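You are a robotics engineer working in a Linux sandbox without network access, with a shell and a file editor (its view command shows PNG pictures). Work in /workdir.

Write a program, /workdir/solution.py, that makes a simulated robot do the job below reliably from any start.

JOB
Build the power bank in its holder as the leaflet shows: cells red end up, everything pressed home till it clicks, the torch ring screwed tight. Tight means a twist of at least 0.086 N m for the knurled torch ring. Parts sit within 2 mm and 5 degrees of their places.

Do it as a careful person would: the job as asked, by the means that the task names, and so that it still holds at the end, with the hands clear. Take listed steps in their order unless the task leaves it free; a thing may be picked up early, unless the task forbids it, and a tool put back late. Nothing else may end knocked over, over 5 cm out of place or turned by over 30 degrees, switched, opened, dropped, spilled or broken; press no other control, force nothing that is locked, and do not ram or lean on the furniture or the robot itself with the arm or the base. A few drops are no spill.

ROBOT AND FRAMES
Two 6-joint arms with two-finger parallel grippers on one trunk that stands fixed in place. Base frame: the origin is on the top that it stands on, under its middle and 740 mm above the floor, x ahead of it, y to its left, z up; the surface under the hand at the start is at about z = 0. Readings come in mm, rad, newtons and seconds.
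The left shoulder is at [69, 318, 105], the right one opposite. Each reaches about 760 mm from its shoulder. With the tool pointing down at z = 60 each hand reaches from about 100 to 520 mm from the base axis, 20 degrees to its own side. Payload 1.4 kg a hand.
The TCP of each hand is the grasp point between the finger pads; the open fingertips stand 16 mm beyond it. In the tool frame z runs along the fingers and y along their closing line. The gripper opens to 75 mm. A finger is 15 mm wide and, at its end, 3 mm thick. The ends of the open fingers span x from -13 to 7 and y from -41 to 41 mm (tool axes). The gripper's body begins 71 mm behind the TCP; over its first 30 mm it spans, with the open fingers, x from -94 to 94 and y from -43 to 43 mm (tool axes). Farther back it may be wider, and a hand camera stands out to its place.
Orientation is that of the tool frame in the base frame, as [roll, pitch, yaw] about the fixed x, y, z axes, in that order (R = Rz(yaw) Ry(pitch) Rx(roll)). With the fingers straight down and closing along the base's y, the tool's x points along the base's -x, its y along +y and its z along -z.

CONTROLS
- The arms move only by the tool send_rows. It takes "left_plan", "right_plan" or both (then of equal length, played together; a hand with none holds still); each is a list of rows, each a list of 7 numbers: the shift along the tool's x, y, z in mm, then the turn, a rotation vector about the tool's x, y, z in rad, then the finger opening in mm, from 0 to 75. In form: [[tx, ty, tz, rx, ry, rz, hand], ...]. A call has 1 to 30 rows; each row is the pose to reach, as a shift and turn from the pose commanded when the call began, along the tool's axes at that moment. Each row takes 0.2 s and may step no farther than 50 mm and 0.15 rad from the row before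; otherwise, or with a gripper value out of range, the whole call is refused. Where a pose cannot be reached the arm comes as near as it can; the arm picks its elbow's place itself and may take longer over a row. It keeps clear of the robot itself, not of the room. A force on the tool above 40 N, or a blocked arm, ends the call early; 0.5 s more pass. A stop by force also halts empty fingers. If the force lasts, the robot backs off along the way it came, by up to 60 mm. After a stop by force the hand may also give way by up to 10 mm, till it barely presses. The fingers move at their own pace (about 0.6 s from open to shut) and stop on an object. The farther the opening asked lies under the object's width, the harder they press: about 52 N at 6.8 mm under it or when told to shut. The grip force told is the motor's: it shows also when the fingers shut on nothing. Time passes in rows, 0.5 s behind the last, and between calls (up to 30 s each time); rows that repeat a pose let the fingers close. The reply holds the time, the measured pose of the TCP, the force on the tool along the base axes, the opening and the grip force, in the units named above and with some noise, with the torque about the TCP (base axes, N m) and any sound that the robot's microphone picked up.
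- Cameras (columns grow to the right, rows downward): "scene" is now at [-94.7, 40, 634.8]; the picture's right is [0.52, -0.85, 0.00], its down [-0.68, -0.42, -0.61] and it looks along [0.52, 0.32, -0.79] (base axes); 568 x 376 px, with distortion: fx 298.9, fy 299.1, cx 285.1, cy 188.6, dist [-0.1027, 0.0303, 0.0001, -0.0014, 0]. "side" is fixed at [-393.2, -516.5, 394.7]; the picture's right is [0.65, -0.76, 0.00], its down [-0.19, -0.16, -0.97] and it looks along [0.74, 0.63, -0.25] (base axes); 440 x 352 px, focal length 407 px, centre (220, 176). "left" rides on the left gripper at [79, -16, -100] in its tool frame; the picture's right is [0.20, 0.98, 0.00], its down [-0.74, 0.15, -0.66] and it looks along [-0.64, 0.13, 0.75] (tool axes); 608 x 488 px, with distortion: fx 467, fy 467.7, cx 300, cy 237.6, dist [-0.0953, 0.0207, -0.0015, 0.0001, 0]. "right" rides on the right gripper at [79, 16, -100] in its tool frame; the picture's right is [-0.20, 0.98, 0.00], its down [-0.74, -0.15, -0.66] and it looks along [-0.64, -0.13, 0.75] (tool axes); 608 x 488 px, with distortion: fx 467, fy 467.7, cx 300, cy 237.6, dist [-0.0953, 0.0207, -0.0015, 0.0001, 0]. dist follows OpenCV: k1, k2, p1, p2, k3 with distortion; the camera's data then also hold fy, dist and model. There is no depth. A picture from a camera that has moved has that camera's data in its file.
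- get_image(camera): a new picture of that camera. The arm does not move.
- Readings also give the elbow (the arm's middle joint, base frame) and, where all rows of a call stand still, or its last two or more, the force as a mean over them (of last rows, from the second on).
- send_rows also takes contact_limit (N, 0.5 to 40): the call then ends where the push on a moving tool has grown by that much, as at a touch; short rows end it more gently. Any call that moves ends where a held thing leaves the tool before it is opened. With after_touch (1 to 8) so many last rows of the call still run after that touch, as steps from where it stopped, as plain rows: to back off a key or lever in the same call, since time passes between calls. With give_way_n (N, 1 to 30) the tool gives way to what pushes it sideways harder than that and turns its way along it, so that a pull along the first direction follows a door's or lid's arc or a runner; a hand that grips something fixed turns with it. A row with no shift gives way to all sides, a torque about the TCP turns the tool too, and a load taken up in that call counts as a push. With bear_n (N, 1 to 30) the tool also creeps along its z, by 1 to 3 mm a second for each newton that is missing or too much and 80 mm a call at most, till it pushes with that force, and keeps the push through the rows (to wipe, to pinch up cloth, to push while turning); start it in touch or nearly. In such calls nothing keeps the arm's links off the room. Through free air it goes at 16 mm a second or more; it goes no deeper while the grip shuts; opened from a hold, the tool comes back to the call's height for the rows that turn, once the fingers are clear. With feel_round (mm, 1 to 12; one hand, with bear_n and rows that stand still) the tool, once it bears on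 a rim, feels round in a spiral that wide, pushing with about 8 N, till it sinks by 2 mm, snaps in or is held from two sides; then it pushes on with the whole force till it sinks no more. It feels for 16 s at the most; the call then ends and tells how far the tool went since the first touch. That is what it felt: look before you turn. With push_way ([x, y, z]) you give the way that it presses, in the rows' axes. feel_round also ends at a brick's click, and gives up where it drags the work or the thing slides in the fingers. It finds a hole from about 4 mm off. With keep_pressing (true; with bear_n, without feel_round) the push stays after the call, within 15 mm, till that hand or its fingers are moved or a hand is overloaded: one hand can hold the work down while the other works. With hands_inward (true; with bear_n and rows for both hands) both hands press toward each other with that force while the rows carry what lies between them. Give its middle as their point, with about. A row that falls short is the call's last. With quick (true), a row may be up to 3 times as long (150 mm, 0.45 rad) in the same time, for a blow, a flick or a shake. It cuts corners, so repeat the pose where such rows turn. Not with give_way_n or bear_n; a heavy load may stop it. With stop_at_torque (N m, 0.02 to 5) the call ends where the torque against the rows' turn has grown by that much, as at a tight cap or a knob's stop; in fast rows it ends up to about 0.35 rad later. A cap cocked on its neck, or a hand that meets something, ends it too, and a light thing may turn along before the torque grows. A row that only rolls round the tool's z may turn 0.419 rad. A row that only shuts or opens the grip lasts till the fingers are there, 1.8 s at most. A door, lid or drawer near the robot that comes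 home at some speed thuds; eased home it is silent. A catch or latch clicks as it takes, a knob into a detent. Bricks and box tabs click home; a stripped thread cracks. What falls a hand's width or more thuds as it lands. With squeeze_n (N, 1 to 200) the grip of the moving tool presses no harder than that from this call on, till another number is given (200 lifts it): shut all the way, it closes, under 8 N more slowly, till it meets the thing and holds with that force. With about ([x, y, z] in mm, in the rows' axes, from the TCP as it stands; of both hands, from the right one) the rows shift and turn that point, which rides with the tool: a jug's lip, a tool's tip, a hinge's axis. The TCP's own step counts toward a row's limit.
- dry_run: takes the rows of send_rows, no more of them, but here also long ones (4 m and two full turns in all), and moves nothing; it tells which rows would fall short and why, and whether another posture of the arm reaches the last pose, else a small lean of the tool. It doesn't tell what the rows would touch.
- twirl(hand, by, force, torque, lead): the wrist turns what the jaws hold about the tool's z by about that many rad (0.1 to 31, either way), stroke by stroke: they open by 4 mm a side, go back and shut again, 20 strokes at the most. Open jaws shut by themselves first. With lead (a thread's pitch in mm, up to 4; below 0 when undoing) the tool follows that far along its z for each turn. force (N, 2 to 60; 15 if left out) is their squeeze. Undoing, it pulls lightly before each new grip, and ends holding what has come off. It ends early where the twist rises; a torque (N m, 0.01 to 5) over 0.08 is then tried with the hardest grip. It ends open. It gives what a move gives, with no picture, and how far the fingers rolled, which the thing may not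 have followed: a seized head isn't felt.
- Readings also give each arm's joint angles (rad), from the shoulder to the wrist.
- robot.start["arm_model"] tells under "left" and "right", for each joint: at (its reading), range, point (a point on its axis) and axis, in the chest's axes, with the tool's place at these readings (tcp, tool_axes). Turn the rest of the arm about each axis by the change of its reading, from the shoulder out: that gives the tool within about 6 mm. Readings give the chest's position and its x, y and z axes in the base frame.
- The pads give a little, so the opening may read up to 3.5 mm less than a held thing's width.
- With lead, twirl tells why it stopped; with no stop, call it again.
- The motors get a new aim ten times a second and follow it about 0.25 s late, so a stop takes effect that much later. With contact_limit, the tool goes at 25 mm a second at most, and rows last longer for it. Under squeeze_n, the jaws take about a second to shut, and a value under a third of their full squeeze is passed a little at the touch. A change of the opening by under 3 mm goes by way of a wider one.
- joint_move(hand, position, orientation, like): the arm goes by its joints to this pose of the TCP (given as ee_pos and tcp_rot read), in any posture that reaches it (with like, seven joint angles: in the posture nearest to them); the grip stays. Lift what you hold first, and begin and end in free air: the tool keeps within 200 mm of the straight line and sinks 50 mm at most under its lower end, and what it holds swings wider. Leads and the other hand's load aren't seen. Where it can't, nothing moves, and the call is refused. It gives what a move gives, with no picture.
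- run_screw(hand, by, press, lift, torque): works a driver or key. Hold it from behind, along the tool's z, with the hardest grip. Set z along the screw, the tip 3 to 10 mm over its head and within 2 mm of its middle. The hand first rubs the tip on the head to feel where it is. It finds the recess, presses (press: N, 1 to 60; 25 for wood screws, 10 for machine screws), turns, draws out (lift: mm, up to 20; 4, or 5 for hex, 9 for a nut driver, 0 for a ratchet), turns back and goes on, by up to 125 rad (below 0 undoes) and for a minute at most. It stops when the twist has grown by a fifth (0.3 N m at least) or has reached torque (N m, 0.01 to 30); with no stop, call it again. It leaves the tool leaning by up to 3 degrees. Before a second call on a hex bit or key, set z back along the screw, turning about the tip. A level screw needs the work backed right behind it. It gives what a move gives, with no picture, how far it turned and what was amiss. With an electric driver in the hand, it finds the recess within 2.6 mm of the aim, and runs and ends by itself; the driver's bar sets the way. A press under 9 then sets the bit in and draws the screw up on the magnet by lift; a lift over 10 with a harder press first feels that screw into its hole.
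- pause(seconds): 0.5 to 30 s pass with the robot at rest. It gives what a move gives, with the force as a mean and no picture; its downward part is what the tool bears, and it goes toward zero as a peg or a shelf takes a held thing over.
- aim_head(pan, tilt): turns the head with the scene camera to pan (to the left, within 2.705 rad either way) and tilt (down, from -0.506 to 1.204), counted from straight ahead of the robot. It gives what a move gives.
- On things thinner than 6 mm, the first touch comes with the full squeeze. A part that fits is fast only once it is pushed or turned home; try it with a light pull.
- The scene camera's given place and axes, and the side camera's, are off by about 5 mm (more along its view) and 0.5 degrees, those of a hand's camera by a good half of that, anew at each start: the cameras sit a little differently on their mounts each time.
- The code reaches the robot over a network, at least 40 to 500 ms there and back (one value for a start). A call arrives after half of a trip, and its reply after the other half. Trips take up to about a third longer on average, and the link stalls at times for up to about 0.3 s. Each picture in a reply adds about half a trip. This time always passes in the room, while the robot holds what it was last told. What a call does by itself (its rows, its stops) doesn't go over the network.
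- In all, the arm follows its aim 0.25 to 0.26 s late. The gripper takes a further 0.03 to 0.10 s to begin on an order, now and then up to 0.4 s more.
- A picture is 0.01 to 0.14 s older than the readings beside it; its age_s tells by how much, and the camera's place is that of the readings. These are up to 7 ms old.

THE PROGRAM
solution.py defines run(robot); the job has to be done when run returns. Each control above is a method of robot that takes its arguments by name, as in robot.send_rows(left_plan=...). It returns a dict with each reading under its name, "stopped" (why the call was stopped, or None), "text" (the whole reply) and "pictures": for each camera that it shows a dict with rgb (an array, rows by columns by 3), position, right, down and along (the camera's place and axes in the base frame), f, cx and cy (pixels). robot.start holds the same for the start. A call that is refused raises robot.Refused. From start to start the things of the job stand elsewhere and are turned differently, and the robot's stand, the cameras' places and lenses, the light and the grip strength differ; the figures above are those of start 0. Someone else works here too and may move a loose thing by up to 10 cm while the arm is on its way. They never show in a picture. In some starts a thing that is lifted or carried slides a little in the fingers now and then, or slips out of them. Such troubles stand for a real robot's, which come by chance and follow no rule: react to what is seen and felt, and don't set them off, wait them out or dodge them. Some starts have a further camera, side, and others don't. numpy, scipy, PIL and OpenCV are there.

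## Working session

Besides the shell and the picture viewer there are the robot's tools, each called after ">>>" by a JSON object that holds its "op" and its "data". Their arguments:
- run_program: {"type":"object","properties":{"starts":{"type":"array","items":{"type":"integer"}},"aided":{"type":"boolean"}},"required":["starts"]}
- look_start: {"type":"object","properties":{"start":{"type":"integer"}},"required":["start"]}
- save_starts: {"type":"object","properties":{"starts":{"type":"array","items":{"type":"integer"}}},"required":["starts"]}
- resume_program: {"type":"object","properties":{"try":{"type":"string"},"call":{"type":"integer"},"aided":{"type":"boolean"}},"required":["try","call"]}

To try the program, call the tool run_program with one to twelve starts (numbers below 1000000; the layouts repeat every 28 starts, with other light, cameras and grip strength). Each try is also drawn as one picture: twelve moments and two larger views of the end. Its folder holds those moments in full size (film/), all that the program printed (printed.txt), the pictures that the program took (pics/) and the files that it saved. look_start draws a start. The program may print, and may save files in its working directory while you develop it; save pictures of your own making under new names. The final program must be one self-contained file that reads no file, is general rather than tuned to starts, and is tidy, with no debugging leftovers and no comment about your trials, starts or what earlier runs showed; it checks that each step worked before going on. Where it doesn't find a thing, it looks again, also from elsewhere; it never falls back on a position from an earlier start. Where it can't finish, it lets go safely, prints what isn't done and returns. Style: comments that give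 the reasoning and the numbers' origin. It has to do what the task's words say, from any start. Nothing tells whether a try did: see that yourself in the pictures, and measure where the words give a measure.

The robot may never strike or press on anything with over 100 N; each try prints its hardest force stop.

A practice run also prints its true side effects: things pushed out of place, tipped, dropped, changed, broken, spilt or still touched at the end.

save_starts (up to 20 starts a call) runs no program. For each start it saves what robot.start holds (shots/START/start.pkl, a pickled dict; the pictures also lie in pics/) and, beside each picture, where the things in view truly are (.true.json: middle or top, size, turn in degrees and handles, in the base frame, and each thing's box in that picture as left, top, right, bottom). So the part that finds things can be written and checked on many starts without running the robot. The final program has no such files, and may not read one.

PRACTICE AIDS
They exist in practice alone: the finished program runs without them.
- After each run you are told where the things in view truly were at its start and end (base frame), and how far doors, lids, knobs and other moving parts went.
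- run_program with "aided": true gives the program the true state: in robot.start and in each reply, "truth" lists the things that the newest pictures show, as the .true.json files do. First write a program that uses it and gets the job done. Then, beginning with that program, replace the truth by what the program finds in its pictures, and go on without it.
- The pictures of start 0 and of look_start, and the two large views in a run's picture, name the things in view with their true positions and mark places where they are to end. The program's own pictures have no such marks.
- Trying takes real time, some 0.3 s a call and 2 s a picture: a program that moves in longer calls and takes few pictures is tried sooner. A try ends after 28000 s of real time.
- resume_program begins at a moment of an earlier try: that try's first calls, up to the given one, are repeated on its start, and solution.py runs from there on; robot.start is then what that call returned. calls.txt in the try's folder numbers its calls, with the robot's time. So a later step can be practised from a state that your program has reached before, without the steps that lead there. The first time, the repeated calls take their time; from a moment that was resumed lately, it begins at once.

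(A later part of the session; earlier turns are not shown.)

```bash
cd /workdir; cat src/45_move.py
```

```text
# ----------------------------------------------------------------------------
# Moving one arm.
# ----------------------------------------------------------------------------
TIP = shift(2, 0, 16.6)  # the fingers' lowest point, with which they press
PARKED = np.array([0, -50, 5, -60, 0, 0]) * DEG  # leaning back, out of the scene camera's view and the other arm's way
WRIST = shift(-44, 0, -240)  # the end of the forearm, in the tool's frame
# The gripper's body (as the task gives it), its camera and its wrist, as points in the tool's frame.
BODY = np.array([(x, y, z) for y in range(-44, 45, 11) for x, z in [(x, -71) for x in range(-94, 17, 11)]
                 + [(-94, -86), (-94, -101), (16, -86), (30, -100), (45, -100), (58, -98), (70, -95), (82, -91), (94, -86), (105, -105), (75, -135)]]
                + [(-44 + 42 * np.cos(a), 42 * np.sin(a), z) for a in np.arange(16) * np.pi / 8 for z in (-120, -140, -165, -190)])


@functools.lru_cache(maxsize=None)
def hand_points(opening):
    """The body and the fingers at this opening, so densely that no cell fits between the points."""
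    outline = np.vstack([FINGER[0], HEEL, FINGER[2:], FINGER[0] + (0, 14, 0), HEEL + (0, 3, 0), FINGER_ROOT])
    pairs = ((1, 0), (7, 6), (7, 3), (2, 4), (3, 4), (4, 5), (5, 10), (0, 9), (6, 10))
    points = np.vstack([np.linspace(outline[a], outline[b], 7) for a, b in pairs]) + (0, opening / 2, 0)
    return np.vstack([BODY, points, points * (1, -1, 1)])


class Trouble(Exception):
    """A step did not go as planned."""


class NotFound(Trouble):
    """A thing was sought everywhere in vain."""


class Arm:
    # How far a joint's aim has to lie beyond it before friction lets it follow (measured by stepping to and fro).
    STICK = np.array([0.45, 0.7, 0.6, 0.66, 0.62, 0.55]) * DEG
    # How far a motor reads ahead of its link while it pulls, as the hand's camera shows.
    WIND_UP = np.array([0.14, 0, 0, 0.15, 0.11, 0.04]) * DEG
    STIFFNESS = np.array([90, 90, 90, 10, 10, 10])  # N m per rad, measured by pressing on the holder

    def __init__(self, robot, hand):
        self.robot, self.hand = robot, hand
        self.model = ArmModel(hand)
        self.catches = 0  # how many were heard to snap in, less those heard to pop out again
        self.aim = None  # the joints of the commanded pose
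        self.astray = True  # whether the commanded pose is only roughly known, as after a stop
        self.read(robot.start)
        self.opening = OPEN
        self.aloft_opening = None  # a height, and the opening that the fingers are to take when they get there
        self.lags = []  # of each free move: the joints, the way each went last, and how far it stayed behind its aim
        self.local = np.eye(4)  # what the last pictures of the work add to the model
        self.sure = None  # the inverse covariance of that
        self.thing, self.held, self.girth = None, None, 0  # what the fingers hold, its pose in the tool's frame, and its width there
        self.view = None  # the last picture of that, with it masked
        self.left = None  # the pose at which the last thing left the fingers

    def read(self, reply, swung=0):
        """Takes the joints from both their own readings and the tool's, which are rounded apart.
        swung is the way in which the first joint has just been turned."""
        self.reply = reply
        q = read_joints(reply, self.hand)
        tool, J = jacobian(self.hand, q)
        JW = J.T @ spread(0.18, 0.18, 0.18, 0.04, 0.04, 0.04)
        q += np.linalg.solve(JW @ J + np.eye(6) / (0.04 * DEG) ** 2, JW @ to_vec(inv(tool) @ read_pose(reply, self.hand)))
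        if not self.astray:
            q -= self.WIND_UP * np.r_[swung, np.tanh((self.aim - q)[1:] / (0.5 * DEG))]
            if not swung:  # its motor bears no weight and wanders in the play, while the arm stays put
                q[0] = np.clip(self.q[0], q[0] - 0.25 * DEG, q[0] + 0.25 * DEG)
        self.q = q
        self.width = reply[self.hand + "_grip_width"]
        self.catches += str(reply.get("heard")).count("snap") - str(reply.get("heard")).count("pop")

    @property
    def pose(self):
        return self.local @ self.model.tool(self.q)

    @property
    def load(self):
        """The hand and what it holds, as points in the tool's frame."""
        return np.vstack([hand_points(self.opening)] + ([apply(self.held, self.thing.kind.corners)] if self.thing else []))

    @property
    def lowest(self):
        """The height of the lowest of those points."""
        return apply(self.pose, self.load)[:, 2].min()

    def friction(self, q):
        """For each joint near the posture q: the lead of its aim that makes up for its weight, and the lead that
        overcomes its friction. Fitted to the moves so far, near and recent ones counting most."""
        if not self.lags:
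            return np.zeros(6), self.STICK
        at, way, lag = np.array(self.lags[-80:]).transpose(1, 0, 2)
        near = 0.02 + np.exp(-(((at - q) / [1.5, 0.25, 0.25, 0.3, 0.3, 0.6]) ** 2).sum(1) / 2)
        weight = (near * 0.96 ** np.arange(len(near))[::-1])[:, None] * abs(way)
        n, cross = weight.sum(0), (weight * way).sum(0)
        a, b = (weight * (lag - way * self.STICK)).sum(0), (weight * (way * lag - self.STICK)).sum(0)
        det = (n + 0.3) * (n + 1) - cross ** 2
        return (a * (n + 1) - b * cross) / det, self.STICK + (b * (n + 0.3) - a * cross) / det

    def room(self, T):
        return self.model.rooms(inv(self.local) @ T).min()

    def joints(self, T):
        if self.room(T) < 0.015:
            raise Trouble("a pose is out of reach")
        return self.model.joints(inv(self.local) @ T)

    def learn_aim(self, rise=0.0):
        """Rows count from the commanded pose, which is not told; a joint_move to where the tool is sets it."""
        T = shift(z=rise) @ tool_at(self.hand, self.q + self.friction(self.q)[0])
        self.read(self.robot.joint_move(hand=self.hand, position=T[:3, 3].tolist(),
                                        orientation=Rotation.from_matrix(T[:3, :3]).as_euler("xyz").tolist(),
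                                        like=list(self.reply[self.hand + "_joint angles"])))
        self.aim, self.astray = joints_for(self.hand, T), False

    def rows(self, aims):
        origin, rows, last = inv(tool_at(self.hand, self.aim)), [], np.zeros(3)
        for q in aims:
            v = to_vec(origin @ tool_at(self.hand, q))
            beyond = v[3:] * (1 - 2 * np.pi / max(np.linalg.norm(v[3:]), 1e-9))  # the same turn, counted past a half turn
            last = v[3:] if np.linalg.norm(last) < 2 else min(v[3:], beyond, key=lambda w: np.linalg.norm(w - last))
            rows.append([*v[:3].tolist(), *last.tolist(), float(self.opening)])
        return {self.hand + "_plan": rows}

    def send(self, aims, swung=0, **options):
        """Plays joint aims, one a row."""
        for first in range(0, len(aims), 30):
            plan = self.rows(aims[first:first + 30])
            for q, row in zip([self.q] * 2 + aims[first:], *plan.values()):  # the arm trails its aim by nearly two rows
                if self.aloft_opening and (self.model.tool(q) @ TIP)[2, 3] > self.aloft_opening[0]:
                    self.opening, self.aloft_opening = self.aloft_opening[1], None
                row[6] = float(self.opening)
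            reply = self.robot.send_rows(**plan, **options)
            self.aim = aims[first:first + 30][-1]
            self.read(reply, swung)
            stopped = reply["stopped"] or next((key for key in reply if "out of reach" in key), None)
            if stopped:
                self.aim, self.astray = self.q, True
                raise Trouble("the arm was stopped: " + str(stopped))

    def allows(self, path, then=()):
        """Whether the robot, which keeps clear of itself, would follow this path and then take these postures."""
        picked = np.unique(np.linspace(0, len(path) - 1, 22).round().astype(int))
        try:
            return not any("fall short" in key for key in self.robot.dry_run(**self.rows([path[i] for i in picked] + list(then))))
        except self.robot.Refused:
            return False

    def steps(self, a, path, pace=1.0):
        """Splits a path of joint angles into rows; at pace 1 they keep under the limits of 50 mm and 0.15 rad
        by what the friction's lead may add. Nor do the shoulder and the elbow turn faster than that."""
        rows = []
        for b in path:
            poses = [tool_at(self.hand, a + (b - a) * t) for t in np.linspace(0, 1, 7)]
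            moves = np.array([to_vec(inv(T) @ U) for T, U in zip(poses, poses[1:])])
            longest = max(np.linalg.norm(moves[:, :3], axis=1).max() / 44, np.linalg.norm(moves[:, 3:], axis=1).max() / 0.135)
            count = int(max(6 * longest, abs(b - a)[1:3].max() / 0.135) / pace) + 1
            rows += [a + (b - a) * i / count for i in range(1, count + 1)]
            a = b
        return rows

    def follow(self, path, pace=1.0, free=True, bear=0.0):
        """Moves through a list of joint readings, each joint's aim leading it by what its friction takes.
        free says that the tool touches nothing, so that the friction can be learnt from the move;
        bear is a force with which the fingertips press down meanwhile. Gives how far each joint fell short."""
        rows = np.array(self.steps(self.q, path, pace))
        moves = np.diff(np.vstack([self.q, rows]), axis=0)
        ways = np.sign(moves) * (abs(moves) > 1e-4)
        for before, way in zip(ways, ways[1:]):  # a joint that has arrived keeps half its lead, so its play stays taken up
            way += 0.5 * np.sign(before) * (way == 0)
        rest, stick = self.friction(rows[-1])
        slack = rows + rest + ([bear * self.per_newton(q, TIP) for q in rows] if bear else 0)
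        aims = list(slack + ways * stick)
        if abs(moves[-1]).max() > 0.03:  # ease out, lest the arm overshoot
            aims.insert(-1, aims[-1] - 0.25 * moves[-1])
        if len(aims) == 1:  # the robot ignores steps under a millimetre, so take a run-up within the friction
            aims.insert(0, slack[0] - moves[0] - 0.3 * ways[0] * stick)
        last = aims[-1]
        aims += [last] * 2 + [slack[-1] + 0.45 * np.sign(ways[-1]) * stick]  # wait for the arm, then slacken so that it cannot creep
        self.send(self.steps(self.aim, aims, 1.09), np.sign(ways[-1, 0]))
        off = (tool_at(self.hand, self.q) - tool_at(self.hand, rows[-1]))[:3, 3]
        if free and self.lowest < 125 and np.linalg.norm([*off[:2], max(off[2], 0)]) > 11:  # in free air it ends within 8 mm
            raise Trouble("something is in the hand's way")
        if free:
            self.lags.append((self.q, np.trunc(ways[-1]), last - np.clip(self.q, rows[-1] - 0.6 * DEG, rows[-1] + 0.6 * DEG)))
        LOG[-1][3]['follow'] = (rows[-1], self.q, moves[-1], last - rows[-1], self.hand, free)  #D
        return rows[-1] - self.q

    def straight(self, *poses, **options):
        """Moves along straight lines through these true poses."""
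        path, T = [], self.pose
        for U in poses:
            v = to_vec(inv(T) @ U)
            count = int(np.linalg.norm(v[:3]) / 20) + 1
            path += [self.joints(T @ from_vec(v * i / count)) for i in range(1, count + 1)]
            T = U
        self.follow(path, **options)

    def outward(self, T):
        """The level way from the arm's base to the tool, and the distance."""
        way = (T[:3, 3] - ARM_BASE[self.hand]) * (1, 1, 0)
        return way / np.linalg.norm(way), np.linalg.norm(way)

    def bearing(self, T):
        """The yaw of that way."""
        return np.arctan2(*self.outward(T)[0][1::-1])

    def leaning(self, T, pivot=None):
        """The joints for a pose on the way. Where the arm cannot hold it, the fingers lean outward till it can:
        about a pivot that rides on the tool, or else so that the wrist keeps its distance from the arm's base."""
        way = self.outward(T @ WRIST)[0]
        lean = from_vec([0, 0, 0, *np.cross(way, (0, 0, 2 * DEG))])
        for _ in range(40):
            if self.model.rooms(T)[1:4].min() > 0.05:
                return np.clip(self.model.joints(T), JOINT_LOW + 0.03, JOINT_HIGH - 0.03)
            centre = shift(*(T if pivot is None else T @ pivot)[:3, 3])
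            T = centre @ lean @ inv(centre) @ T
            if pivot is None:
                T = shift(*way * np.clip(170 - self.outward(T @ WRIST)[1], 0, 12)) @ T
        raise Trouble("a pose on the way is out of reach")

    def aloft(self, q, height, load):
        """The joints q, raised if need be till the hand and its load (points in the tool's frame) clear this height."""
        for _ in range(3):
            T = self.model.tool(q)
            rise = height - apply(T, load)[:, 2].min()
            if rise > 1:
                q = self.leaning(shift(z=rise) @ T)
        return q

    def ducked(self, T):
        """How far the gripper's body is under the arm's shoulder, from where the hand has to slant outward as it rises."""
        return max(0.0, 125 - self.outward(T @ shift(z=-71))[1])

    def way_up(self, q, height, load, swing):
        """Straight up from q, or slanting outward from under the arm's shoulder. Before a swing the hand also comes
        within 400 mm of its base, where it passes what stands at the back of the table."""
        low = apply(self.model.tool(q), load)[:, 2].min()
        path = [q]
        for z in np.linspace(low, height, int(max(height - low, 0) / 22) + 2)[1:] if low < height - 1 else ():
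            T = self.model.tool(path[-1])
            path.append(self.aloft(self.leaning(shift(*self.outward(T)[0] * 12) @ T) if self.ducked(T) else path[-1], z, load))
        path += path[-1:] * 2 * (len(path) > 1)  # the arm trails its aim, and would cut the corner
        T = self.model.tool(path[-1])
        way, reach = self.outward(T)
        if swing and low < height + 100 and reach > 400:
            path += [self.aloft(self.leaning(shift(*way * (400 - reach) * t) @ T), height + 20, load) for t in (0.5, 1)]
        return path

    def rise(self, height, pace):
        """Goes up till the hand and its load clear this height. Next to the robot it may have to slant outward on the way."""
        T, left = self.model.tool(self.q), height - self.lowest
        if left > 1:
            way, rises = self.outward(T)[0], np.linspace(0, left, int(left / 14) + 2)[1:]
            for slant in (0, 0.3, 0.6, 1, 1.6, 0):
                path = [self.leaning(shift(*way * slant * max(0, z - 8)) @ shift(z=z) @ T) for z in rises]
                if self.outward(T)[1] > 350 or self.allows(path):
                    break
            self.follow(path, pace, free=False)

    def route(self, goal, height, start=None):
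        """A path to the joints goal: up, across above this height, and down."""
        start, load = self.q if start is None else start, self.load
        swing = apart(self.model.tool(goal), self.model.tool(start)) > 80
        up, down = self.way_up(start, height, load, swing), self.way_up(goal, height, load, swing)
        across = [self.aloft(q, height, load) for q in self.steps(up[-1], [down[-1]], 0.9)]
        return up[1:] + across + down[-2::-1]

    def clear_route(self, goal, height, then=()):
        """A path to the joints goal that the robot allows, as well as the postures after it; else None.
        Where the robot itself is in the way, the wrist turns straight ahead of the arm."""
        path = self.route(goal, height)
        if self.allows(path, then):
            return path
        ends = [self.aloft(q, height + 70 * (self.thing is not None), TIP[None, :3, 3]) for q in (self.q, goal)]
        if max(abs(q[0]) for q in ends) > 0.7:
            ends = [np.r_[np.clip(q[0], -0.7, 0.7), q[1:]] for q in ends]
            path = self.route(ends[0], height) + self.route(ends[1], height, ends[0]) + self.route(goal, height, ends[1])
            if self.allows(path, then):
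                return path
        return None

    def can_reach(self, postures, opening, height):
        """Whether the hand could get to these postures with its fingers so far open."""
        before, self.opening = self.opening, opening
        try:
            return self.clear_route(postures[0], height, postures[1:]) is not None
        except Trouble:
            return False
        finally:
            self.opening = before

    def travel(self, goal, height, opening=None):
        """Goes to the joints goal, and sets the fingers to an opening once they are up. Tells whether there was a way."""
        path = self.clear_route(goal, height)
        if path:
            self.local, self.sure = np.eye(4), None
            self.aloft_opening = None if opening is None else (height - 12, opening)
            self.follow(path)
        return bool(path)

    def above(self, T, height):
        """The joints from which the shoulder alone lowers the tool by that height to the pose T."""
        return self.joints(T) - np.eye(6)[1] * height / (self.outward(T)[1] - 20)

    def need(self, point, goal):
        """What the shoulder and the wrist's joints must do to bring a frame that rides on the tool to goal (place and yaw),
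        and how far off it lands (x, y, yaw) by the shoulder alone."""
        level = inv(goal) @ shift(*goal[:3, 3])
        q, free, kept = self.q.copy(), [1, 3, 4, 5], [0, 1, 2, 5]
        for _ in range(3):
            at = self.model.tool(q) @ point @ level
            J = self.model.slopes(q, at)[kept, 6:12]
            q[free] += np.linalg.solve(J[:, free], to_vec(inv(self.local @ at) @ goal @ level)[kept])
        return q - self.q, (J[:, 3:] @ (q - self.q)[3:])[[0, 1, 3]]

    def nudge(self, need, **options):
        """Moves some joints a little, while friction holds the others still."""
        self.follow([self.q + need], 0.12, **options)

    def line_up(self, point, goal, within, yaw_within):
        """Trims the wrist till the shoulder alone would bring the point to its goal."""
        for tries in range(5):
            need, off = self.need(point, goal)
            if np.hypot(*off[:2]) < within + 0.06 * tries and abs(off[2]) < yaw_within:
                break
            self.nudge(np.where(abs(need) > [9, 9, 9, within / 450, within / 320, 0.7 * yaw_within], need, 0))
        log(" lined", tries, off * [1, 1, 57.3])  #D

    def lower(self, point, goal, **options):
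        """Lowers the point to its goal's height by the shoulder alone, which keeps it on a known arc."""
        self.nudge(self.need(point, goal)[0] * np.eye(6)[1], **options)

    def per_newton(self, q, point):
        """How far each joint's aim has to lie beyond it for a point of the tool to press straight down with 1 N."""
        return -self.model.slopes(q, shift(*(self.model.tool(q) @ point)[:3, 3]))[2, 6:12] / 1000 / self.STIFFNESS

    def push(self, force, point, travel):
        """Presses straight down with a point of the tool, which is expected to sink by travel, and eases off to 2 N.
        Each joint's aim is set beyond it by just what gives its share of the force, so that the soft wrist
        neither folds nor shoves sideways."""
        end = self.joints(shift(z=-max(travel, 0)) @ self.pose)
        rest, stick = self.friction(end)
        lead = rest + stick * np.clip((end - self.q) / (0.5 * DEG), -1, 1)
        per_newton = self.per_newton(end, point)
        aims = [self.q + lead + t * (end - self.q + force * per_newton) for t in np.arange(1, 6) / 5]
        aims += [aims[-1]] * 3 + [end + rest + f * per_newton for f in (force / 2, 2)]
        self.send(self.steps(self.aim, aims))

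    def touch_down(self, poses, force=0):
        """Goes down through these poses till the tool stays 3.5 mm above one, and eases off to this force there."""
        for T in poses:
            self.straight(T, pace=0.12, free=False)
            log("  down", (self.pose - T)[:3, 3])  #D
            if (self.pose - T)[2, 3] > 3.5:
                break
        self.push(force, TIP, 0)

    def twist(self, torque):
        """Twists clockwise with this torque (N m), by setting the last joint's aim just so far beyond it.
        Gives what is left of the torque once the joint has followed as far as it can."""
        rest, stick = self.friction(self.q)
        start, lead = self.q + rest, np.eye(6)[5] * (torque / self.STIFFNESS[5] + np.sign(torque) * stick[5])
        self.send([start - share * lead for share in (0.3, 0.6, 1, 1, 1)])
        return torque - self.STIFFNESS[5] * (start - rest - self.q)[5]

    def grip(self, opening, **options):
        self.opening = opening
        self.send([self.aim], **options)

    def let_go(self, wider):
        self.thing, self.left = None, self.pose @ self.held
        self.grip(self.girth + wider)

    def look(self):
        """A picture of the hand's camera, placed by the model, with the fingers masked."""
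        picture = Picture(self.robot.get_image(camera=self.hand)["pictures"][self.hand])
        picture.pose = self.pose @ self.model.mount
        picture.clear[round(0.83 * picture.height):] = False  # the gripper's rails
        for side in ((1, 1, 1), (1, -1, 1)):
            corners = (np.vstack([FINGER, FINGER_ROOT]) + (0, self.width / 2, 0)) * side
            for piece in ([0, 1, 2, 3, 4], [0, 4, 5, 6, 7, 8]):
                blot(picture, apply(inv(self.model.mount), corners[piece]), 4)
        return picture
```

```bash
cd /workdir; cat src/60_plan.py
```

```text
# ----------------------------------------------------------------------------
# Picking things up.
# ----------------------------------------------------------------------------
# A way to take a thing. The tool's pose hold counts from the thing's frame turned by yaw, which is to end at goal.
# So does slab, the frame of what the pads press on, across its y axis; that is width thick.
Grip = collections.namedtuple("Grip", "cost arm yaw hold slab width opening goal")
# What can be gripped if a thing lies too far off to be taken by its sides: one of the sleeve's long walls,
# the board's sockets and the cover's neck. Their slab, their width, and the fingertips' height.
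HANDLES = {SLEEVE: (shift(y=25.4), 2, 66), BOARD: (flat(40, 0, 0, 90 * DEG), 9, 7.5), COVER: (turn(2, 90 * DEG), 26, 11.5)}


def hold_at(along, height, pitch=0.0):
    """The tool's pose with its fingertips there, closing across the x axis and pitched about the closing line."""
    return shift(along, 0, height) @ turn(1, -pitch) @ DOWN @ shift(z=-TIP[2, 3])


def corner_at(along, height, pitch):
    """As hold_at, for the lowest corner of the fingers, with which they grip or touch when they lean."""
    x, _, z = min(apply(hold_at(0, 0, pitch), [HEEL, *FINGER]), key=lambda point: point[2])
    return hold_at(along - x * min(1, abs(pitch) / (30 * DEG)), height - z, pitch)


def holds(thing, steep):
    """The holds on a thing, each with a cost and with the openings that suit it: best in the middle and upright.
    Steep ones reach farther out or farther in, but the camera then cannot guide the thing into its place."""
    kind = thing.kind
    tip = 0.3 if kind.tip < 0 and thing.pose[2, 3] < 7 else kind.tip  # a thin plate that lies flat on the table
    pitches = (0, 10, -10, 20) + (-20, 30, -30, 38, -40, 46) * (steep or kind is LYING_CELL)
    alongs = (0,) if kind.round else (0, -15, 15) + ((-38, 38) if kind.tip < 0 else (-28, 28)) * steep
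    rolls = (0,) + (-10, 10, -18, 18) * (steep and kind is SLEEVE)  # the tall sleeve nearly rights itself between the pads
    ways = [(turn(2, side * DEG), kind.size[1], tip, along, roll, pitch, 0)
            for side, along, roll, pitch in itertools.product(range(0, kind.period, 180), alongs, rolls, pitches)]
    if steep and kind in HANDLES:
        slab, width, tip = HANDLES[kind]
        if kind is SLEEVE:  # a thin wall leaves room for more roll; with more pitch the inner finger would lie on the rim
            rolls, pitches = rolls + (-26, 26, -34, 34), [pitch for pitch in pitches if abs(pitch) <= 30]
        ways += [(slab @ turn(2, side), width, tip, 0, roll, pitch, 5) for side, roll, pitch in itertools.product((0, np.pi), rolls, pitches)]
    for slab, width, tip, along, roll, pitch, cost in ways:
        cramped = kind in (REFLECTOR, RING) and abs(pitch) >= 30
        if cramped and pitch < 0:  # next to the arm's base every millimetre counts
            along, tip = 7, 1
        middle = shift(z=(tip + kind.size[2]) / 2)
        hold = slab @ middle @ turn(0, roll * DEG) @ inv(middle) @ corner_at(along, tip, pitch * DEG)
        if Bench.clearance(apply(hold, BODY), [(np.eye(4), kind.size)]) > 6:
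            cost += abs(pitch) / 7 + abs(along) / 10 + abs(roll) / 5
            yield cost, hold, slab, width, (min(width + 30, OPEN),) if kind is SLEEVE else (width + 16, width + 9)
            for side in (-1, 1) * cramped:  # wide open, one finger reaches farther, and sweeps the thing in as it shuts
                yield cost + 0.5, shift(y=side * ((OPEN - width) / 2 - 7)) @ hold, slab, width, (OPEN,)


def crowding(arm, T):
    """A cost for the hand coming near the head's post or its own arm's base, where more and more poses are refused.
    How near the base dry_run lets it come depends on the hand's yaw: nearest when the camera passes beside the base."""
    reach, ahead = arm.outward(T)[1], turn(2, -arm.bearing(T)) @ T @ DOWN
    yaw = yaw_of(ahead) / DEG * (1 if arm.hand == "left" else -1)
    nearest = np.interp(yaw, (-105, -75, -45, -15, 0, 15, 32, 60, 105), (164, 140, 136, 160, 160, 132, 105, 120, 148))
    nearest = min(nearest - 110 * min(ahead[0, 2], 0.4) * np.cos(yaw * DEG) ** 2, max(205 - T[2, 3], 100))
    return max(0.0, nearest + 25 - reach) ** 2 / 200 + max(0.0, 70 - Bench.clearance(apply(T, BODY), ROBOT[:2])) ** 2 / 400


def strain(arm, T):
    """A cost for working at this tool pose and just above it, which grows as a joint nears its end."""
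    room = min(arm.room(T), arm.room(shift(z=15) @ T))
    if room < 0.05 or arm.room(shift(*8 * arm.outward(T)[0]) @ shift(z=15) @ T) < 0 or apply(T, BODY)[:, 2].min() < 8:
        return np.inf
    return 12 * max(0.0, 0.25 - room) + crowding(arm, T)


class Handler(Bench):
    def end_cost(self, arm, goal, hold, width, boxes):
        """A cost for letting a thing go at goal. Outside the holder the opened hand must keep clear of these boxes."""
        cost = strain(arm, goal @ hold)
        if cost < np.inf and apart(goal, self.holder) > 55:
            gap = self.clearance(apply(goal @ hold, hand_points(width + 22)), boxes)
            cost += 0.02 * max(0, 20 - gap) ** 2 if gap > 4 else np.inf
        return cost

    def grips(self, thing, goals, steep=False, ignored=None):
        """The ways to take a thing and bring it to one of the goals, the best first."""
        kind, found, everything = thing.kind, [], self.obstacles(thing, ignored)
        boxes = [box for box in everything if self.clearance([thing.pose[:3, 3]], [box]) < 220]
        if kind.tip < 0 and self.tray:  # the fingertips may touch the tray's floor to get a thin plate
            boxes = [box for box in boxes if box is not self.tray[0]]
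        loose = [other.box for other in self.things if other not in (thing, ignored) and other.kind is not RACK]
        top = kind.corners[kind.corners[:, 2] > 0] * (0.8, 0.6, 1)
        if min(self.clearance(apply(thing.pose @ shift(z=z), top), loose) for z in (2, 6)) < 0:
            return []  # something lies on it
        spare = shift(z=7 * (kind is LYING_CELL))  # the fingertips may touch what a fallen cell lies on
        for arm, (cost, hold, slab, width, openings) in itertools.product(self.arms, holds(thing, steep)):
            yaws = np.arange(0, 360, kind.period) * DEG + kind.round * (arm.bearing(thing.pose) - yaw_of(thing.pose))
            starts = [(yaw, strain(arm, thing.pose @ turn(2, yaw) @ hold)) for yaw in yaws]
            ends = [self.end_cost(arm, goal, hold, width, everything) for goal in goals] if min(effort for _, effort in starts) < np.inf else []
            for yaw, effort in starts:
                T = thing.pose @ turn(2, yaw) @ hold
                effort += cost + min(ends, default=np.inf) + (arm is not self.busy) + 2 * (arm is not self.arms[0])
                effort += 6 * sum(abs(to_vec(inv(T) @ U) / (8, 8, 8, 0.2, 0.2, 0.2)).max() < 1 for U in thing.missed)
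                for narrow, opening in enumerate(openings if effort < np.inf else ()):
                    descent = [shift(*arm.outward(T)[0] * out + (0, 0, 12 + 1.8 * out)) @ T for out in np.arange(0, arm.ducked(T), 12) + 12]
                    gap = min(self.clearance(apply(spare @ U, hand_points(opening)), boxes) for U in [T, *descent])
                    if gap > 1.5:
                        total = effort + 3 * narrow + 0.1 * max(0, 11 - gap) ** 2 + 0.2 * abs(arm.joints(T)[5])
                        found.append(Grip(total, arm, yaw, hold, slab, width, opening, goals[np.argmin(ends)]))
                    if gap > 11:
                        break
        return sorted(found, key=lambda grip: grip.cost)

    def allowed(self, plans):
        """Of plans (anything, an arm, its tool poses and its opening) the first in which the robot is not in its own way.
        One that is much like a refused one is passed over."""
        refused = []
        for plan, arm, poses, opening in plans:
            postures = [arm.joints(T) for T in poses if arm.room(T) > 0.02]
            if len(refused) < 30 and not any(abs(postures[0] - q).max() < 6 * DEG for q in refused):
                self.use(arm)
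                if arm.can_reach(postures, opening, self.ceiling):
                    return plan
                refused.append(postures[0])
        return None

    @staticmethod
    def elbow_room(arm, T):
        """Tool poses 4 mm all round this one and on the way down to it."""
        inward = -5 * arm.outward(T)[0]
        offsets = [(0, 0, 20), (4, 0, 0), (0, 4, 0), (-4, 0, 0), (0, -4, 0)] + [inward + (0, 0, z) for z in (12, 26)]
        return [shift(*offset) @ T for offset in offsets]

    def choose(self, thing, grips):
        """The first of the grips that the robot allows."""
        return self.allowed((grip, grip.arm, self.elbow_room(grip.arm, thing.pose @ turn(2, grip.yaw) @ grip.hold), grip.opening) for grip in grips)

    def look_over(self, arm, box, yaw, slant=0):
        """A picture that shows the top of a box clear of the fingers and of the sleeve: from near by,
        at least slant degrees off the vertical, and if it can be with the hand turned by yaw."""
        (pose, size), lens, hand = box, self.lenses[arm], hand_points(OPEN)
        points = apply(pose, [(x * (size[0] / 2 + 4), y * (size[1] / 2 + 4), size[2]) for x, y in around(1)])
        height, views = max(self.ceiling + 2, points[0, 2] + 28), []
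        screens = [screen for screen in [thing.box for thing in self.known(SLEEVE)] + self.holder_boxes() if apart(screen[0], pose) > 55]
        yaws = [yaw, *arm.bearing(pose) + np.array([0, -60, 60, -110, 110]) * DEG]
        for turned, back, aside in itertools.product(yaws, (0, 20, 40, 65, 95, 130), (0, -45, 45, -90, 90)):
            try:
                q = arm.aloft(arm.leaning(flat(*pose[:2, 3], 0, turned) @ shift(-back, aside) @ hold_at(0, height)), self.ceiling, hand)
            except Trouble:
                continue
            T = arm.model.tool(q)
            eye = (T @ arm.model.mount)[:3, 3]
            shown = lens.sees(lens.project(apply(inv(T @ arm.model.mount), points)), 25) & ~self.behind(eye, points, screens)
            steep = max(0, slant - np.arctan2(np.hypot(*(eye - points[0])[:2]), eye[2] - points[0, 2]) / DEG)
            if self.clearance(apply(T, BODY), self.fixtures()) > 5:
                views.append((crowding(arm, T) + np.hypot(back, aside) / 40 + 2 * abs(wrap(turned - yaw)) + steep - 20 * shown.mean(), q))
        for _, q in sorted(views, key=lambda view: view[0])[:12]:
            picture = self.visit(arm, q)
            if picture:
                return picture
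        raise Trouble("the robot itself is in the way")

    def inspect(self, thing, arm, yaw):
        """Looks at a thing from near by, as it may have been moved. Tells whether it is still there."""
        if thing.askew:
            return self.examine(thing, arm)
        picture = self.look_over(arm, thing.box, yaw, 30 * (thing.kind is REFLECTOR))  # from above its rim mirrors the dark hand
        before = thing.pose  #D
        there = thing in self.note(picture, thing)
        keep(arm, picture, thing.kind.name, fit=inv(picture.pose) @ thing.pose)  #D
        log(" inspect", there, vec(thing.pose), "moved", (thing.pose - before)[:3, 3], "things", len(self.things))  #D
        if not there:
            self.lost.add(thing.kind)
            self.seen = [other for other in self.seen if other is not thing]
        return there

    def examine(self, cell, arm):
        """Looks from three sides at a cell that may lean or lie anyhow. Tells whether it is there, and stands or lies as was thought."""
        middle, views, pictures = apply(cell.pose, (0, 0, cell.kind.size[2] / 2)), [], []
        for yaw in arm.bearing(cell.pose) + np.array([0, -80, 80, 40, -40, -115, 115]) * DEG:
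            pictures.append(self.look_over(arm, (flat(*middle[:2], middle[2] - 9, yaw), (60, 60, 18)), yaw))
            # The rays to one and the same red band meet.
            found = [streak for streak in self.strays(pictures[-1], cell)
                     if all(abs(np.cross(streak.ray, view.ray) @ (streak.eye - view.eye)) < 6 for view in views)]
            streak = min(found, key=lambda streak: np.linalg.norm(np.cross(middle - streak.eye, streak.ray)), default=None)
            keep(arm, pictures[-1], "stray")  #D
            if streak and (streak.whole or not views):
                views += [streak] * int(streak.whole)
                middle = apply(cell_pose(views or [streak]), (0, 0, 32.5))
            log("  examine", len(found), len(views), middle)  #D
            if len(views) >= 3 and np.std([view.ray for view in views], axis=0).max() > 0.15 or len(pictures) > 2 and not views and not streak:
                break
        before = cell.kind
        if len(views) < 2:
            cell.kind, cell.merit = LYING_CELL, 0.0  # kept for this search, so that it goes on elsewhere
        elif cell_pose(views)[2, 2] > np.cos(35 * DEG):
            cell.kind, cell.pose = CELL, cell_pose(views)
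            if tilt_of(cell.pose) < 5 * DEG:
                cell.pose, cell.askew = shift(*cell.top[:3, 3] - (0, 0, CELL.size[2])), False
        else:
            cell.kind, cell.pose = LYING_CELL, cell_pose(views) @ inv(TOPPLED)
            if tilt_of(cell.pose) < 5 * DEG:
                cell.pose = flat(*middle[:2], max(middle[2] - 9, 0), yaw_of(cell.pose))
        log(" examined", cell.kind.name, cell.merit, middle, vec(cell.pose), truly(shift(*middle), CELL))  #D
        for picture in pictures:
            self.note(picture)
        self.seen = [other for other in self.seen if other is cell or not other.askew or apart(other.pose, cell.pose) > 70]
        return cell.merit > 0 and cell.kind is before

    def look_closely(self, thing, pose, grip):
        """A thing's pose, measured with the hand just over it. A leaning cell still fits an upright one's edges by half."""
        arm, kind, picture = grip.arm, thing.kind, grip.arm.look()
        fit = best_fit(picture, kind.edges, inv(picture.pose) @ pose, leeway(kind is BOARD or tilt_of(pose) > 3 * DEG), (4, 8, 20), kind.offsets)
        keep(arm, picture, kind.name, fit=fit.pose)  #D
        log(" close", round(fit.share, 2), fit.count, vec(inv(pose) @ picture.pose @ fit.pose))  #D
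        if fit.share < (0.8 if kind is CELL and thing.tries < 2 else 0.45):
            thing.askew = kind is CELL
            raise Trouble(f"the {kind.name} is not where it was")
        pose = picture.pose @ fit.pose
        return self.feel_table(arm, picture, pose, grip.hold) if kind is REFLECTOR and pose[2, 3] < 20 else pose

    def pick(self, thing, grip):
        arm, kind = grip.arm, thing.kind
        log(" grip", round(grip.cost, 1), arm.hand, vec(grip.hold @ shift(z=16.6) @ DOWN), grip.opening, "q", arm.joints(thing.pose @ turn(2, grip.yaw) @ grip.hold) / DEG)  #D
        pose = thing.pose @ turn(2, grip.yaw)
        over = max(14, kind.size[2] - (grip.hold @ TIP)[2, 3] + 8)
        thing.missed.append(pose @ grip.hold)
        self.travel(arm, arm.leaning(shift(z=over) @ pose @ grip.hold), grip.opening)
        if kind.edges:
            pose = self.look_closely(thing, pose, grip)
        thing.pose, thing.weight, goal = pose, 0.0, pose @ grip.hold
        arm.follow([arm.leaning(shift(z=z) @ goal) for z in np.arange(over - 3, 15, -20)] + [arm.joints(goal)], 0.22)
        for _ in range(4):
            arm.line_up(TIP, goal @ TIP, 1.5, 2 * DEG)
            if kind.size[2] < 10:  # a joint may still break loose, and a thin thing leaves no height to spare
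                arm.grip(arm.opening)
            if abs((arm.pose - goal)[2, 3]) < 0.9:
                break
            arm.lower(TIP, goal @ TIP)
        if kind.tip < 0 and (pose[2, 3] < 7 or tilt_of(pose) > 6 * DEG):  # off its block, the fingertips must be right down beside it
            arm.grip(grip.width + 5)
            arm.touch_down([shift(z=z) @ arm.pose for z in (-5, -8)], 2)
        hold = inv(pose) @ arm.pose
        log(" at", vec(inv(grip.hold) @ hold))  #D
        arm.grip(0, squeeze_n=200)
        if not -4.5 < arm.width - grip.width < 1.5:
            if arm.width > 1:  # shut fingers may stand on the thing, and would drag it as they open
                arm.grip(grip.opening)
            raise Trouble(f"the fingers missed the {kind.name}")
        thing.missed.pop()
        # The pads centre the thing and turn it square to them.
        hold = inv(grip.slab) @ hold
        along, _, height = apply(hold, (0, 0, TIP[2, 3]))
        arm.thing, arm.girth = thing, grip.width
        arm.held = inv(grip.slab @ hold_at(along, height, np.arctan2(hold[0, 2], -hold[2, 2])))
        self.seen.remove(thing)
        if kind is CELL and thing.askew:  # it may be wedged in its hole, and would lift the rack
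            foot, righting = shift(*pose[:3, 3]), from_vec([0, 0, 0, *np.cross(pose[:3, 2], (0, 0, 1))])
            arm.straight(foot @ righting @ inv(foot) @ arm.pose, pace=0.15, free=False)
            thing.askew = False
        arm.rise(self.ceiling if crowding(arm, arm.pose) else arm.lowest + 26, 0.3)
        self.weigh_up(arm, kind.held_edges)

    @staticmethod
    def feel_table(arm, picture, pose, hold):
        """The camera cannot tell how far off a small mirror is, so the open fingers touch what it stands on.
        Gives its pose, moved along the line of sight to that height."""
        pose = flat(*pose[:3, 3], yaw_of(pose))
        arm.touch_down([shift(z=z) @ pose @ hold for z in range(-10, -22, -3)])
        sight = pose[:3, 3] + (0, 0, REFLECTOR.size[2]) - picture.pose[:3, 3]
        log(" table", arm.lowest - pose[2, 3], arm.lowest)  #D
        return shift(*sight / sight[2] * (arm.lowest - pose[2, 3])) @ pose

    @staticmethod
    def weigh_up(arm, edges):
        """Measures by these edges, if any, how the thing sits in the fingers: it may slide along the pads, or turn between them."""
        kind, picture = arm.thing.kind, arm.look()
        if edges:
            J = twists(shift(z=-12) @ arm.held)
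            prior = spread(3, 0.2, 0.03, 0.1, 0.1, 0.1) if kind is REFLECTOR else J.T @ spread(3, 0.3, 2, 1.5, 2, 0.5) @ J
            guess, slid = inv(arm.model.mount) @ arm.held, [(0, 0, -z) for z in np.arange(10, kind.size[2] - kind.tip, 10)]
            fit = best_fit(picture, edges, guess, prior, (4, 14, 30), kind.offsets + slid)
            keep(arm, picture, kind.name, fit=fit.pose)  #D
            log(" held", round(fit.share, 2), fit.count, vec(inv(guess) @ fit.pose), arm.width)  #D
            slight = np.linalg.norm((fit.pose - guess)[:3, 3]) < 2.5
            if fit.share > (0.5 if kind is REFLECTOR or kind is SLEEVE and slight else 0.7):  # these two mirror the room
                arm.held = arm.model.mount @ fit.pose
        blot(picture, apply(inv(arm.model.mount) @ arm.held, kind.corners), 4)
        arm.view = picture

    def free_spots(self, kind):
        """Poses on the bare table near the holder at which such a thing would lie clear of all else, the roomiest first."""
        spots, boxes = [], self.obstacles()
        for x, y in itertools.product(range(-180, 200, 20), range(-280, 300, 20)):
            middle = shift(x, y) @ shift(*self.holder[:2, 3])
            if middle[0, 3] > 130 and self.clearance([middle[:3, 3]], boxes) > kind.size[1] / 2 + 12:
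                for yaw in range(0, kind.period, 30):
                    gap = self.clearance(apply(middle @ turn(2, yaw * DEG), kind.corners), boxes)
                    if gap > 12:
                        spots.append((np.hypot(x, y) / 10 - min(gap, 32), middle @ turn(2, yaw * DEG)))
        return [spot for _, spot in sorted(spots, key=lambda pair: pair[0])]

    @staticmethod
    def turnings(kind, poses):
        """These poses in all the turns in which a thing of this kind is the same."""
        return [pose @ turn(2, yaw * DEG) for pose in poses for yaw in range(0, 360, max(30, kind.period))]

    def put_down(self, arm, spots):
        """Takes the held thing to the best of these spots that the robot allows, lowers it till the table takes it,
        as it may have slid, and lets go."""
        thing, hold, boxes = arm.thing, inv(arm.held), self.obstacles()
        upright = any(tilt_of(spot) > 1 for spot in spots)  # a lying cell that is stood up
        over = shift(z=22 if upright else 12)
        costs = [self.end_cost(arm, spot, hold, arm.girth, boxes) + rank / 200 for rank, spot in enumerate(spots)]
        spots = [spots[rank] for rank in np.argsort(costs) if costs[rank] < np.inf]
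        spot = self.allowed((spot, arm, self.elbow_room(arm, spot @ hold), 0) for spot in spots)
        if spot is None:
            raise Trouble(f"there is no room to put the {thing.kind.name} down")
        self.travel(arm, arm.leaning(over @ spot @ hold))
        self.weigh_up(arm, thing.kind.held_edges)
        arm.touch_down([shift(z=z) @ spot @ inv(arm.held) for z in range(12 if upright else 0, -12, -3)])
        thing.pose, thing.weight = arm.pose @ arm.held, 0.0
        log(" put down", vec(inv(spot) @ thing.pose), vec(spot), truly(spot @ TOPPLED, CELL))  #D
        self.seen.append(Thing(CELL, flat(*(thing.pose @ TOPPLED)[:2, 3])) if upright else thing)
        arm.let_go(22 if thing.kind in (CELL, LYING_CELL) else 12)

    def recover(self):
        """After a trouble: notes a thing that fell, gets clear, and puts down what is still held."""
        arm, thing = self.busy, self.busy.thing
        if thing and arm.width < 0.6 * arm.girth - 0.9:
            arm.thing, arm.left = None, arm.pose @ arm.held
            thing.pose, thing.weight = flat(*arm.left[:2, 3], thing.kind.rests[0], yaw_of(arm.left)), 0.0
            thing.askew = thing.kind in (CELL, LYING_CELL)
            self.seen.append(thing)
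            self.lost.add(thing.kind)
        arm.rise(self.ceiling, 0.6)
        if arm.astray:
            arm.learn_aim(5)
        if arm.thing:
            self.put_down(arm, self.turnings(thing.kind, self.free_spots(thing.kind)[:100]))

    def take(self, thing, goals, steep=False):
        """Looks at a thing, and picks it up if it is still there and can be brought to one of the goals. Gives the grip."""
        grip = self.choose(thing, self.grips(thing, goals, steep))
        arm = grip.arm if grip else min(self.arms, key=lambda arm: arm.outward(thing.pose)[1])
        if not self.inspect(thing, arm, yaw_of(thing.pose @ turn(2, grip.yaw) @ grip.hold @ DOWN) if grip else arm.bearing(thing.pose)):
            return None
        grip = self.choose(thing, [other for other in self.grips(thing, goals, steep) if other.arm is arm])
        if grip:
            self.pick(thing, grip)
        return grip

    def shift_aside(self, thing, goals):
        """Carries a thing to a free spot; with goals, to one from which it can be brought to them. Tells whether it is gone."""
        spots = self.free_spots(thing.kind)
        if goals:
            dearest = 12 if thing.kind is LYING_CELL else 6
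            spots = (spot for spot in spots[:150] if any(grip.cost < dearest for grip in self.grips(Thing(thing.kind, spot), goals, ignored=thing)))
        spots = self.turnings(thing.kind, itertools.islice(spots, 5 if thing.kind.round else 20))
        if not self.grips(thing, spots, True):
            return False
        grip = self.take(thing, spots, True)
        if grip:
            self.put_down(grip.arm, spots)
        return bool(grip) or thing not in self.things

    def raking(self, thing, ignored=None):
        """The best way to draw a low thing 60 mm over the table, toward the middle of the arm's reach, with the shut fingertips
        on it: the arm, its pose and the draw. None if there is none. The thing may brush the tray, but nothing else."""
        arm, kind = min(self.arms, key=lambda arm: arm.outward(thing.pose)[1]), thing.kind
        hand, boxes, plans = hand_points(0), self.obstacles(thing, ignored), []
        others = [box for box in boxes if not any(box is part for part in self.tray)]
        for heading in np.arange(0, 360, 20) * DEG if kind.size[2] < 20 else ():
            half, draw = (shift(length * np.cos(heading), length * np.sin(heading)) for length in (30, 60))
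            gain = abs(arm.outward(thing.pose)[1] - 300) - abs(arm.outward(draw @ thing.pose)[1] - 300)
            swept = np.vstack([apply(part @ thing.pose, kind.corners) for part in (half, draw)])
            if self.clearance(swept, others) < 6 or gain < 15 and abs(arm.outward(thing.pose)[1] - 300) > 120:
                continue
            brushed = max(0, 3 - self.clearance(swept, self.tray[1:]))
            for along, pitch, yaw in itertools.product((0,) if kind.round else (-25, 0, 25), range(-44, 47, 10), (0, -30, 30)):
                T = flat(*apply(thing.top, (along, 0, 0)), arm.bearing(thing.pose) + yaw * DEG) @ corner_at(0, 0, pitch * DEG)
                cost = strain(arm, T) + strain(arm, draw @ T) + abs(pitch) / 10 + brushed - gain / 5
                if cost < np.inf and min(self.clearance(apply(part @ T, hand), boxes) for part in (np.eye(4), half, draw)) > 4:
                    plans.append((cost, T, draw))
        plans.sort(key=lambda plan: plan[0])
        return self.allowed(((arm, T, draw), arm, [*self.elbow_room(arm, T), draw @ T], 0) for _, T, draw in plans)

    def rake(self, thing):
        """Draws a thing that cannot be gripped to a better place. Tells whether it could."""
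        plan = self.raking(thing)
        if plan:
            arm, T, draw = plan
            log(" rake", thing.kind.name, vec(T @ TIP @ DOWN), draw[:2, 3])  #D
            self.travel(arm, arm.leaning(shift(z=14) @ T), 0)
            arm.touch_down([shift(z=z) @ T for z in range(-2, -12, -3)], 3)
            arm.straight(draw @ shift(z=-3) @ arm.pose, pace=0.15, free=False, bear=3)
            thing.pose, thing.weight = draw @ thing.pose, 0.0
        return bool(plan)

    def make_way(self, thing, goals):
        """Does something about a thing that cannot be brought to its goal as it lies: carries it elsewhere, or else rakes it.
        If a neighbour hinders that, the neighbour is carried off first."""
        def gripping(thing, ignored=None):
            return self.choose(thing, self.grips(thing, spots, True, ignored))

        log(" make way", thing.kind.name)  #D
        if self.shift_aside(thing, goals):
            return
        spots = self.turnings(thing.kind, self.free_spots(thing.kind)[:5 if thing.kind.round else 20])
        neighbours = [other for other in sorted(self.things, key=lambda other: apart(other.pose, thing.pose))[1:5] if other.kind is not RACK]
        for way in (gripping, self.raking):
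            if not way(thing) and any(way(thing, other) and self.shift_aside(other, None) for other in neighbours):
                return
        if not self.rake(thing):
            raise Trouble(f"the {thing.kind.name} cannot be gripped where it lies")

    def stand_up(self, cell):
        """The hand takes a lying cell leaning toward its red end, and leans the other way to set it down."""
        spots = []
        for spot in self.free_spots(CELL):
            if len(spots) < 14 and all(apart(spot, other) > 50 for other in spots):
                spots.append(spot)
        goals = [spot @ inv(TOPPLED) for spot in self.turnings(CELL, spots)]
        grip = self.take(cell, goals)
        if grip:
            self.put_down(grip.arm, goals)
        elif cell in self.known(LYING_CELL):
            self.make_way(cell, goals)

    def fetch(self, kind, goals):
        """Takes up a thing of this kind so that it can be brought to one of the goals. Gives the grip.
        A cell that may lean comes first, lest it fall; a lying one last, when the hand has room to lean, unless it is in the way."""
        def cost(thing):
            return min([grip.cost for grip in self.grips(thing, goals)] + [50]) + 5 * thing.tries - 70 * thing.askew + apart(thing.pose, self.holder) / 200

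        near, self.seen = self.holder, [thing for thing in self.seen if thing.merit]
        for _ in range(10):
            self.search(kind, near)
            lying = [cell for cell in self.known(LYING_CELL) if not self.known(CELL) or self.clearance([cell.top[:3, 3]], self.holder_boxes()) < 25]
            if kind is CELL and lying:
                self.stand_up(lying[0])
                continue
            if not self.known(kind):
                raise NotFound(f"no {kind.name} was found")
            thing = min(self.known(kind), key=cost)
            near, thing.tries = thing.pose, thing.tries + 1
            grip = self.take(thing, goals)
            if grip:
                return grip
            if thing in self.known(kind):
                self.make_way(thing, goals)
        raise Trouble(f"the {kind.name} could not be picked up")
```

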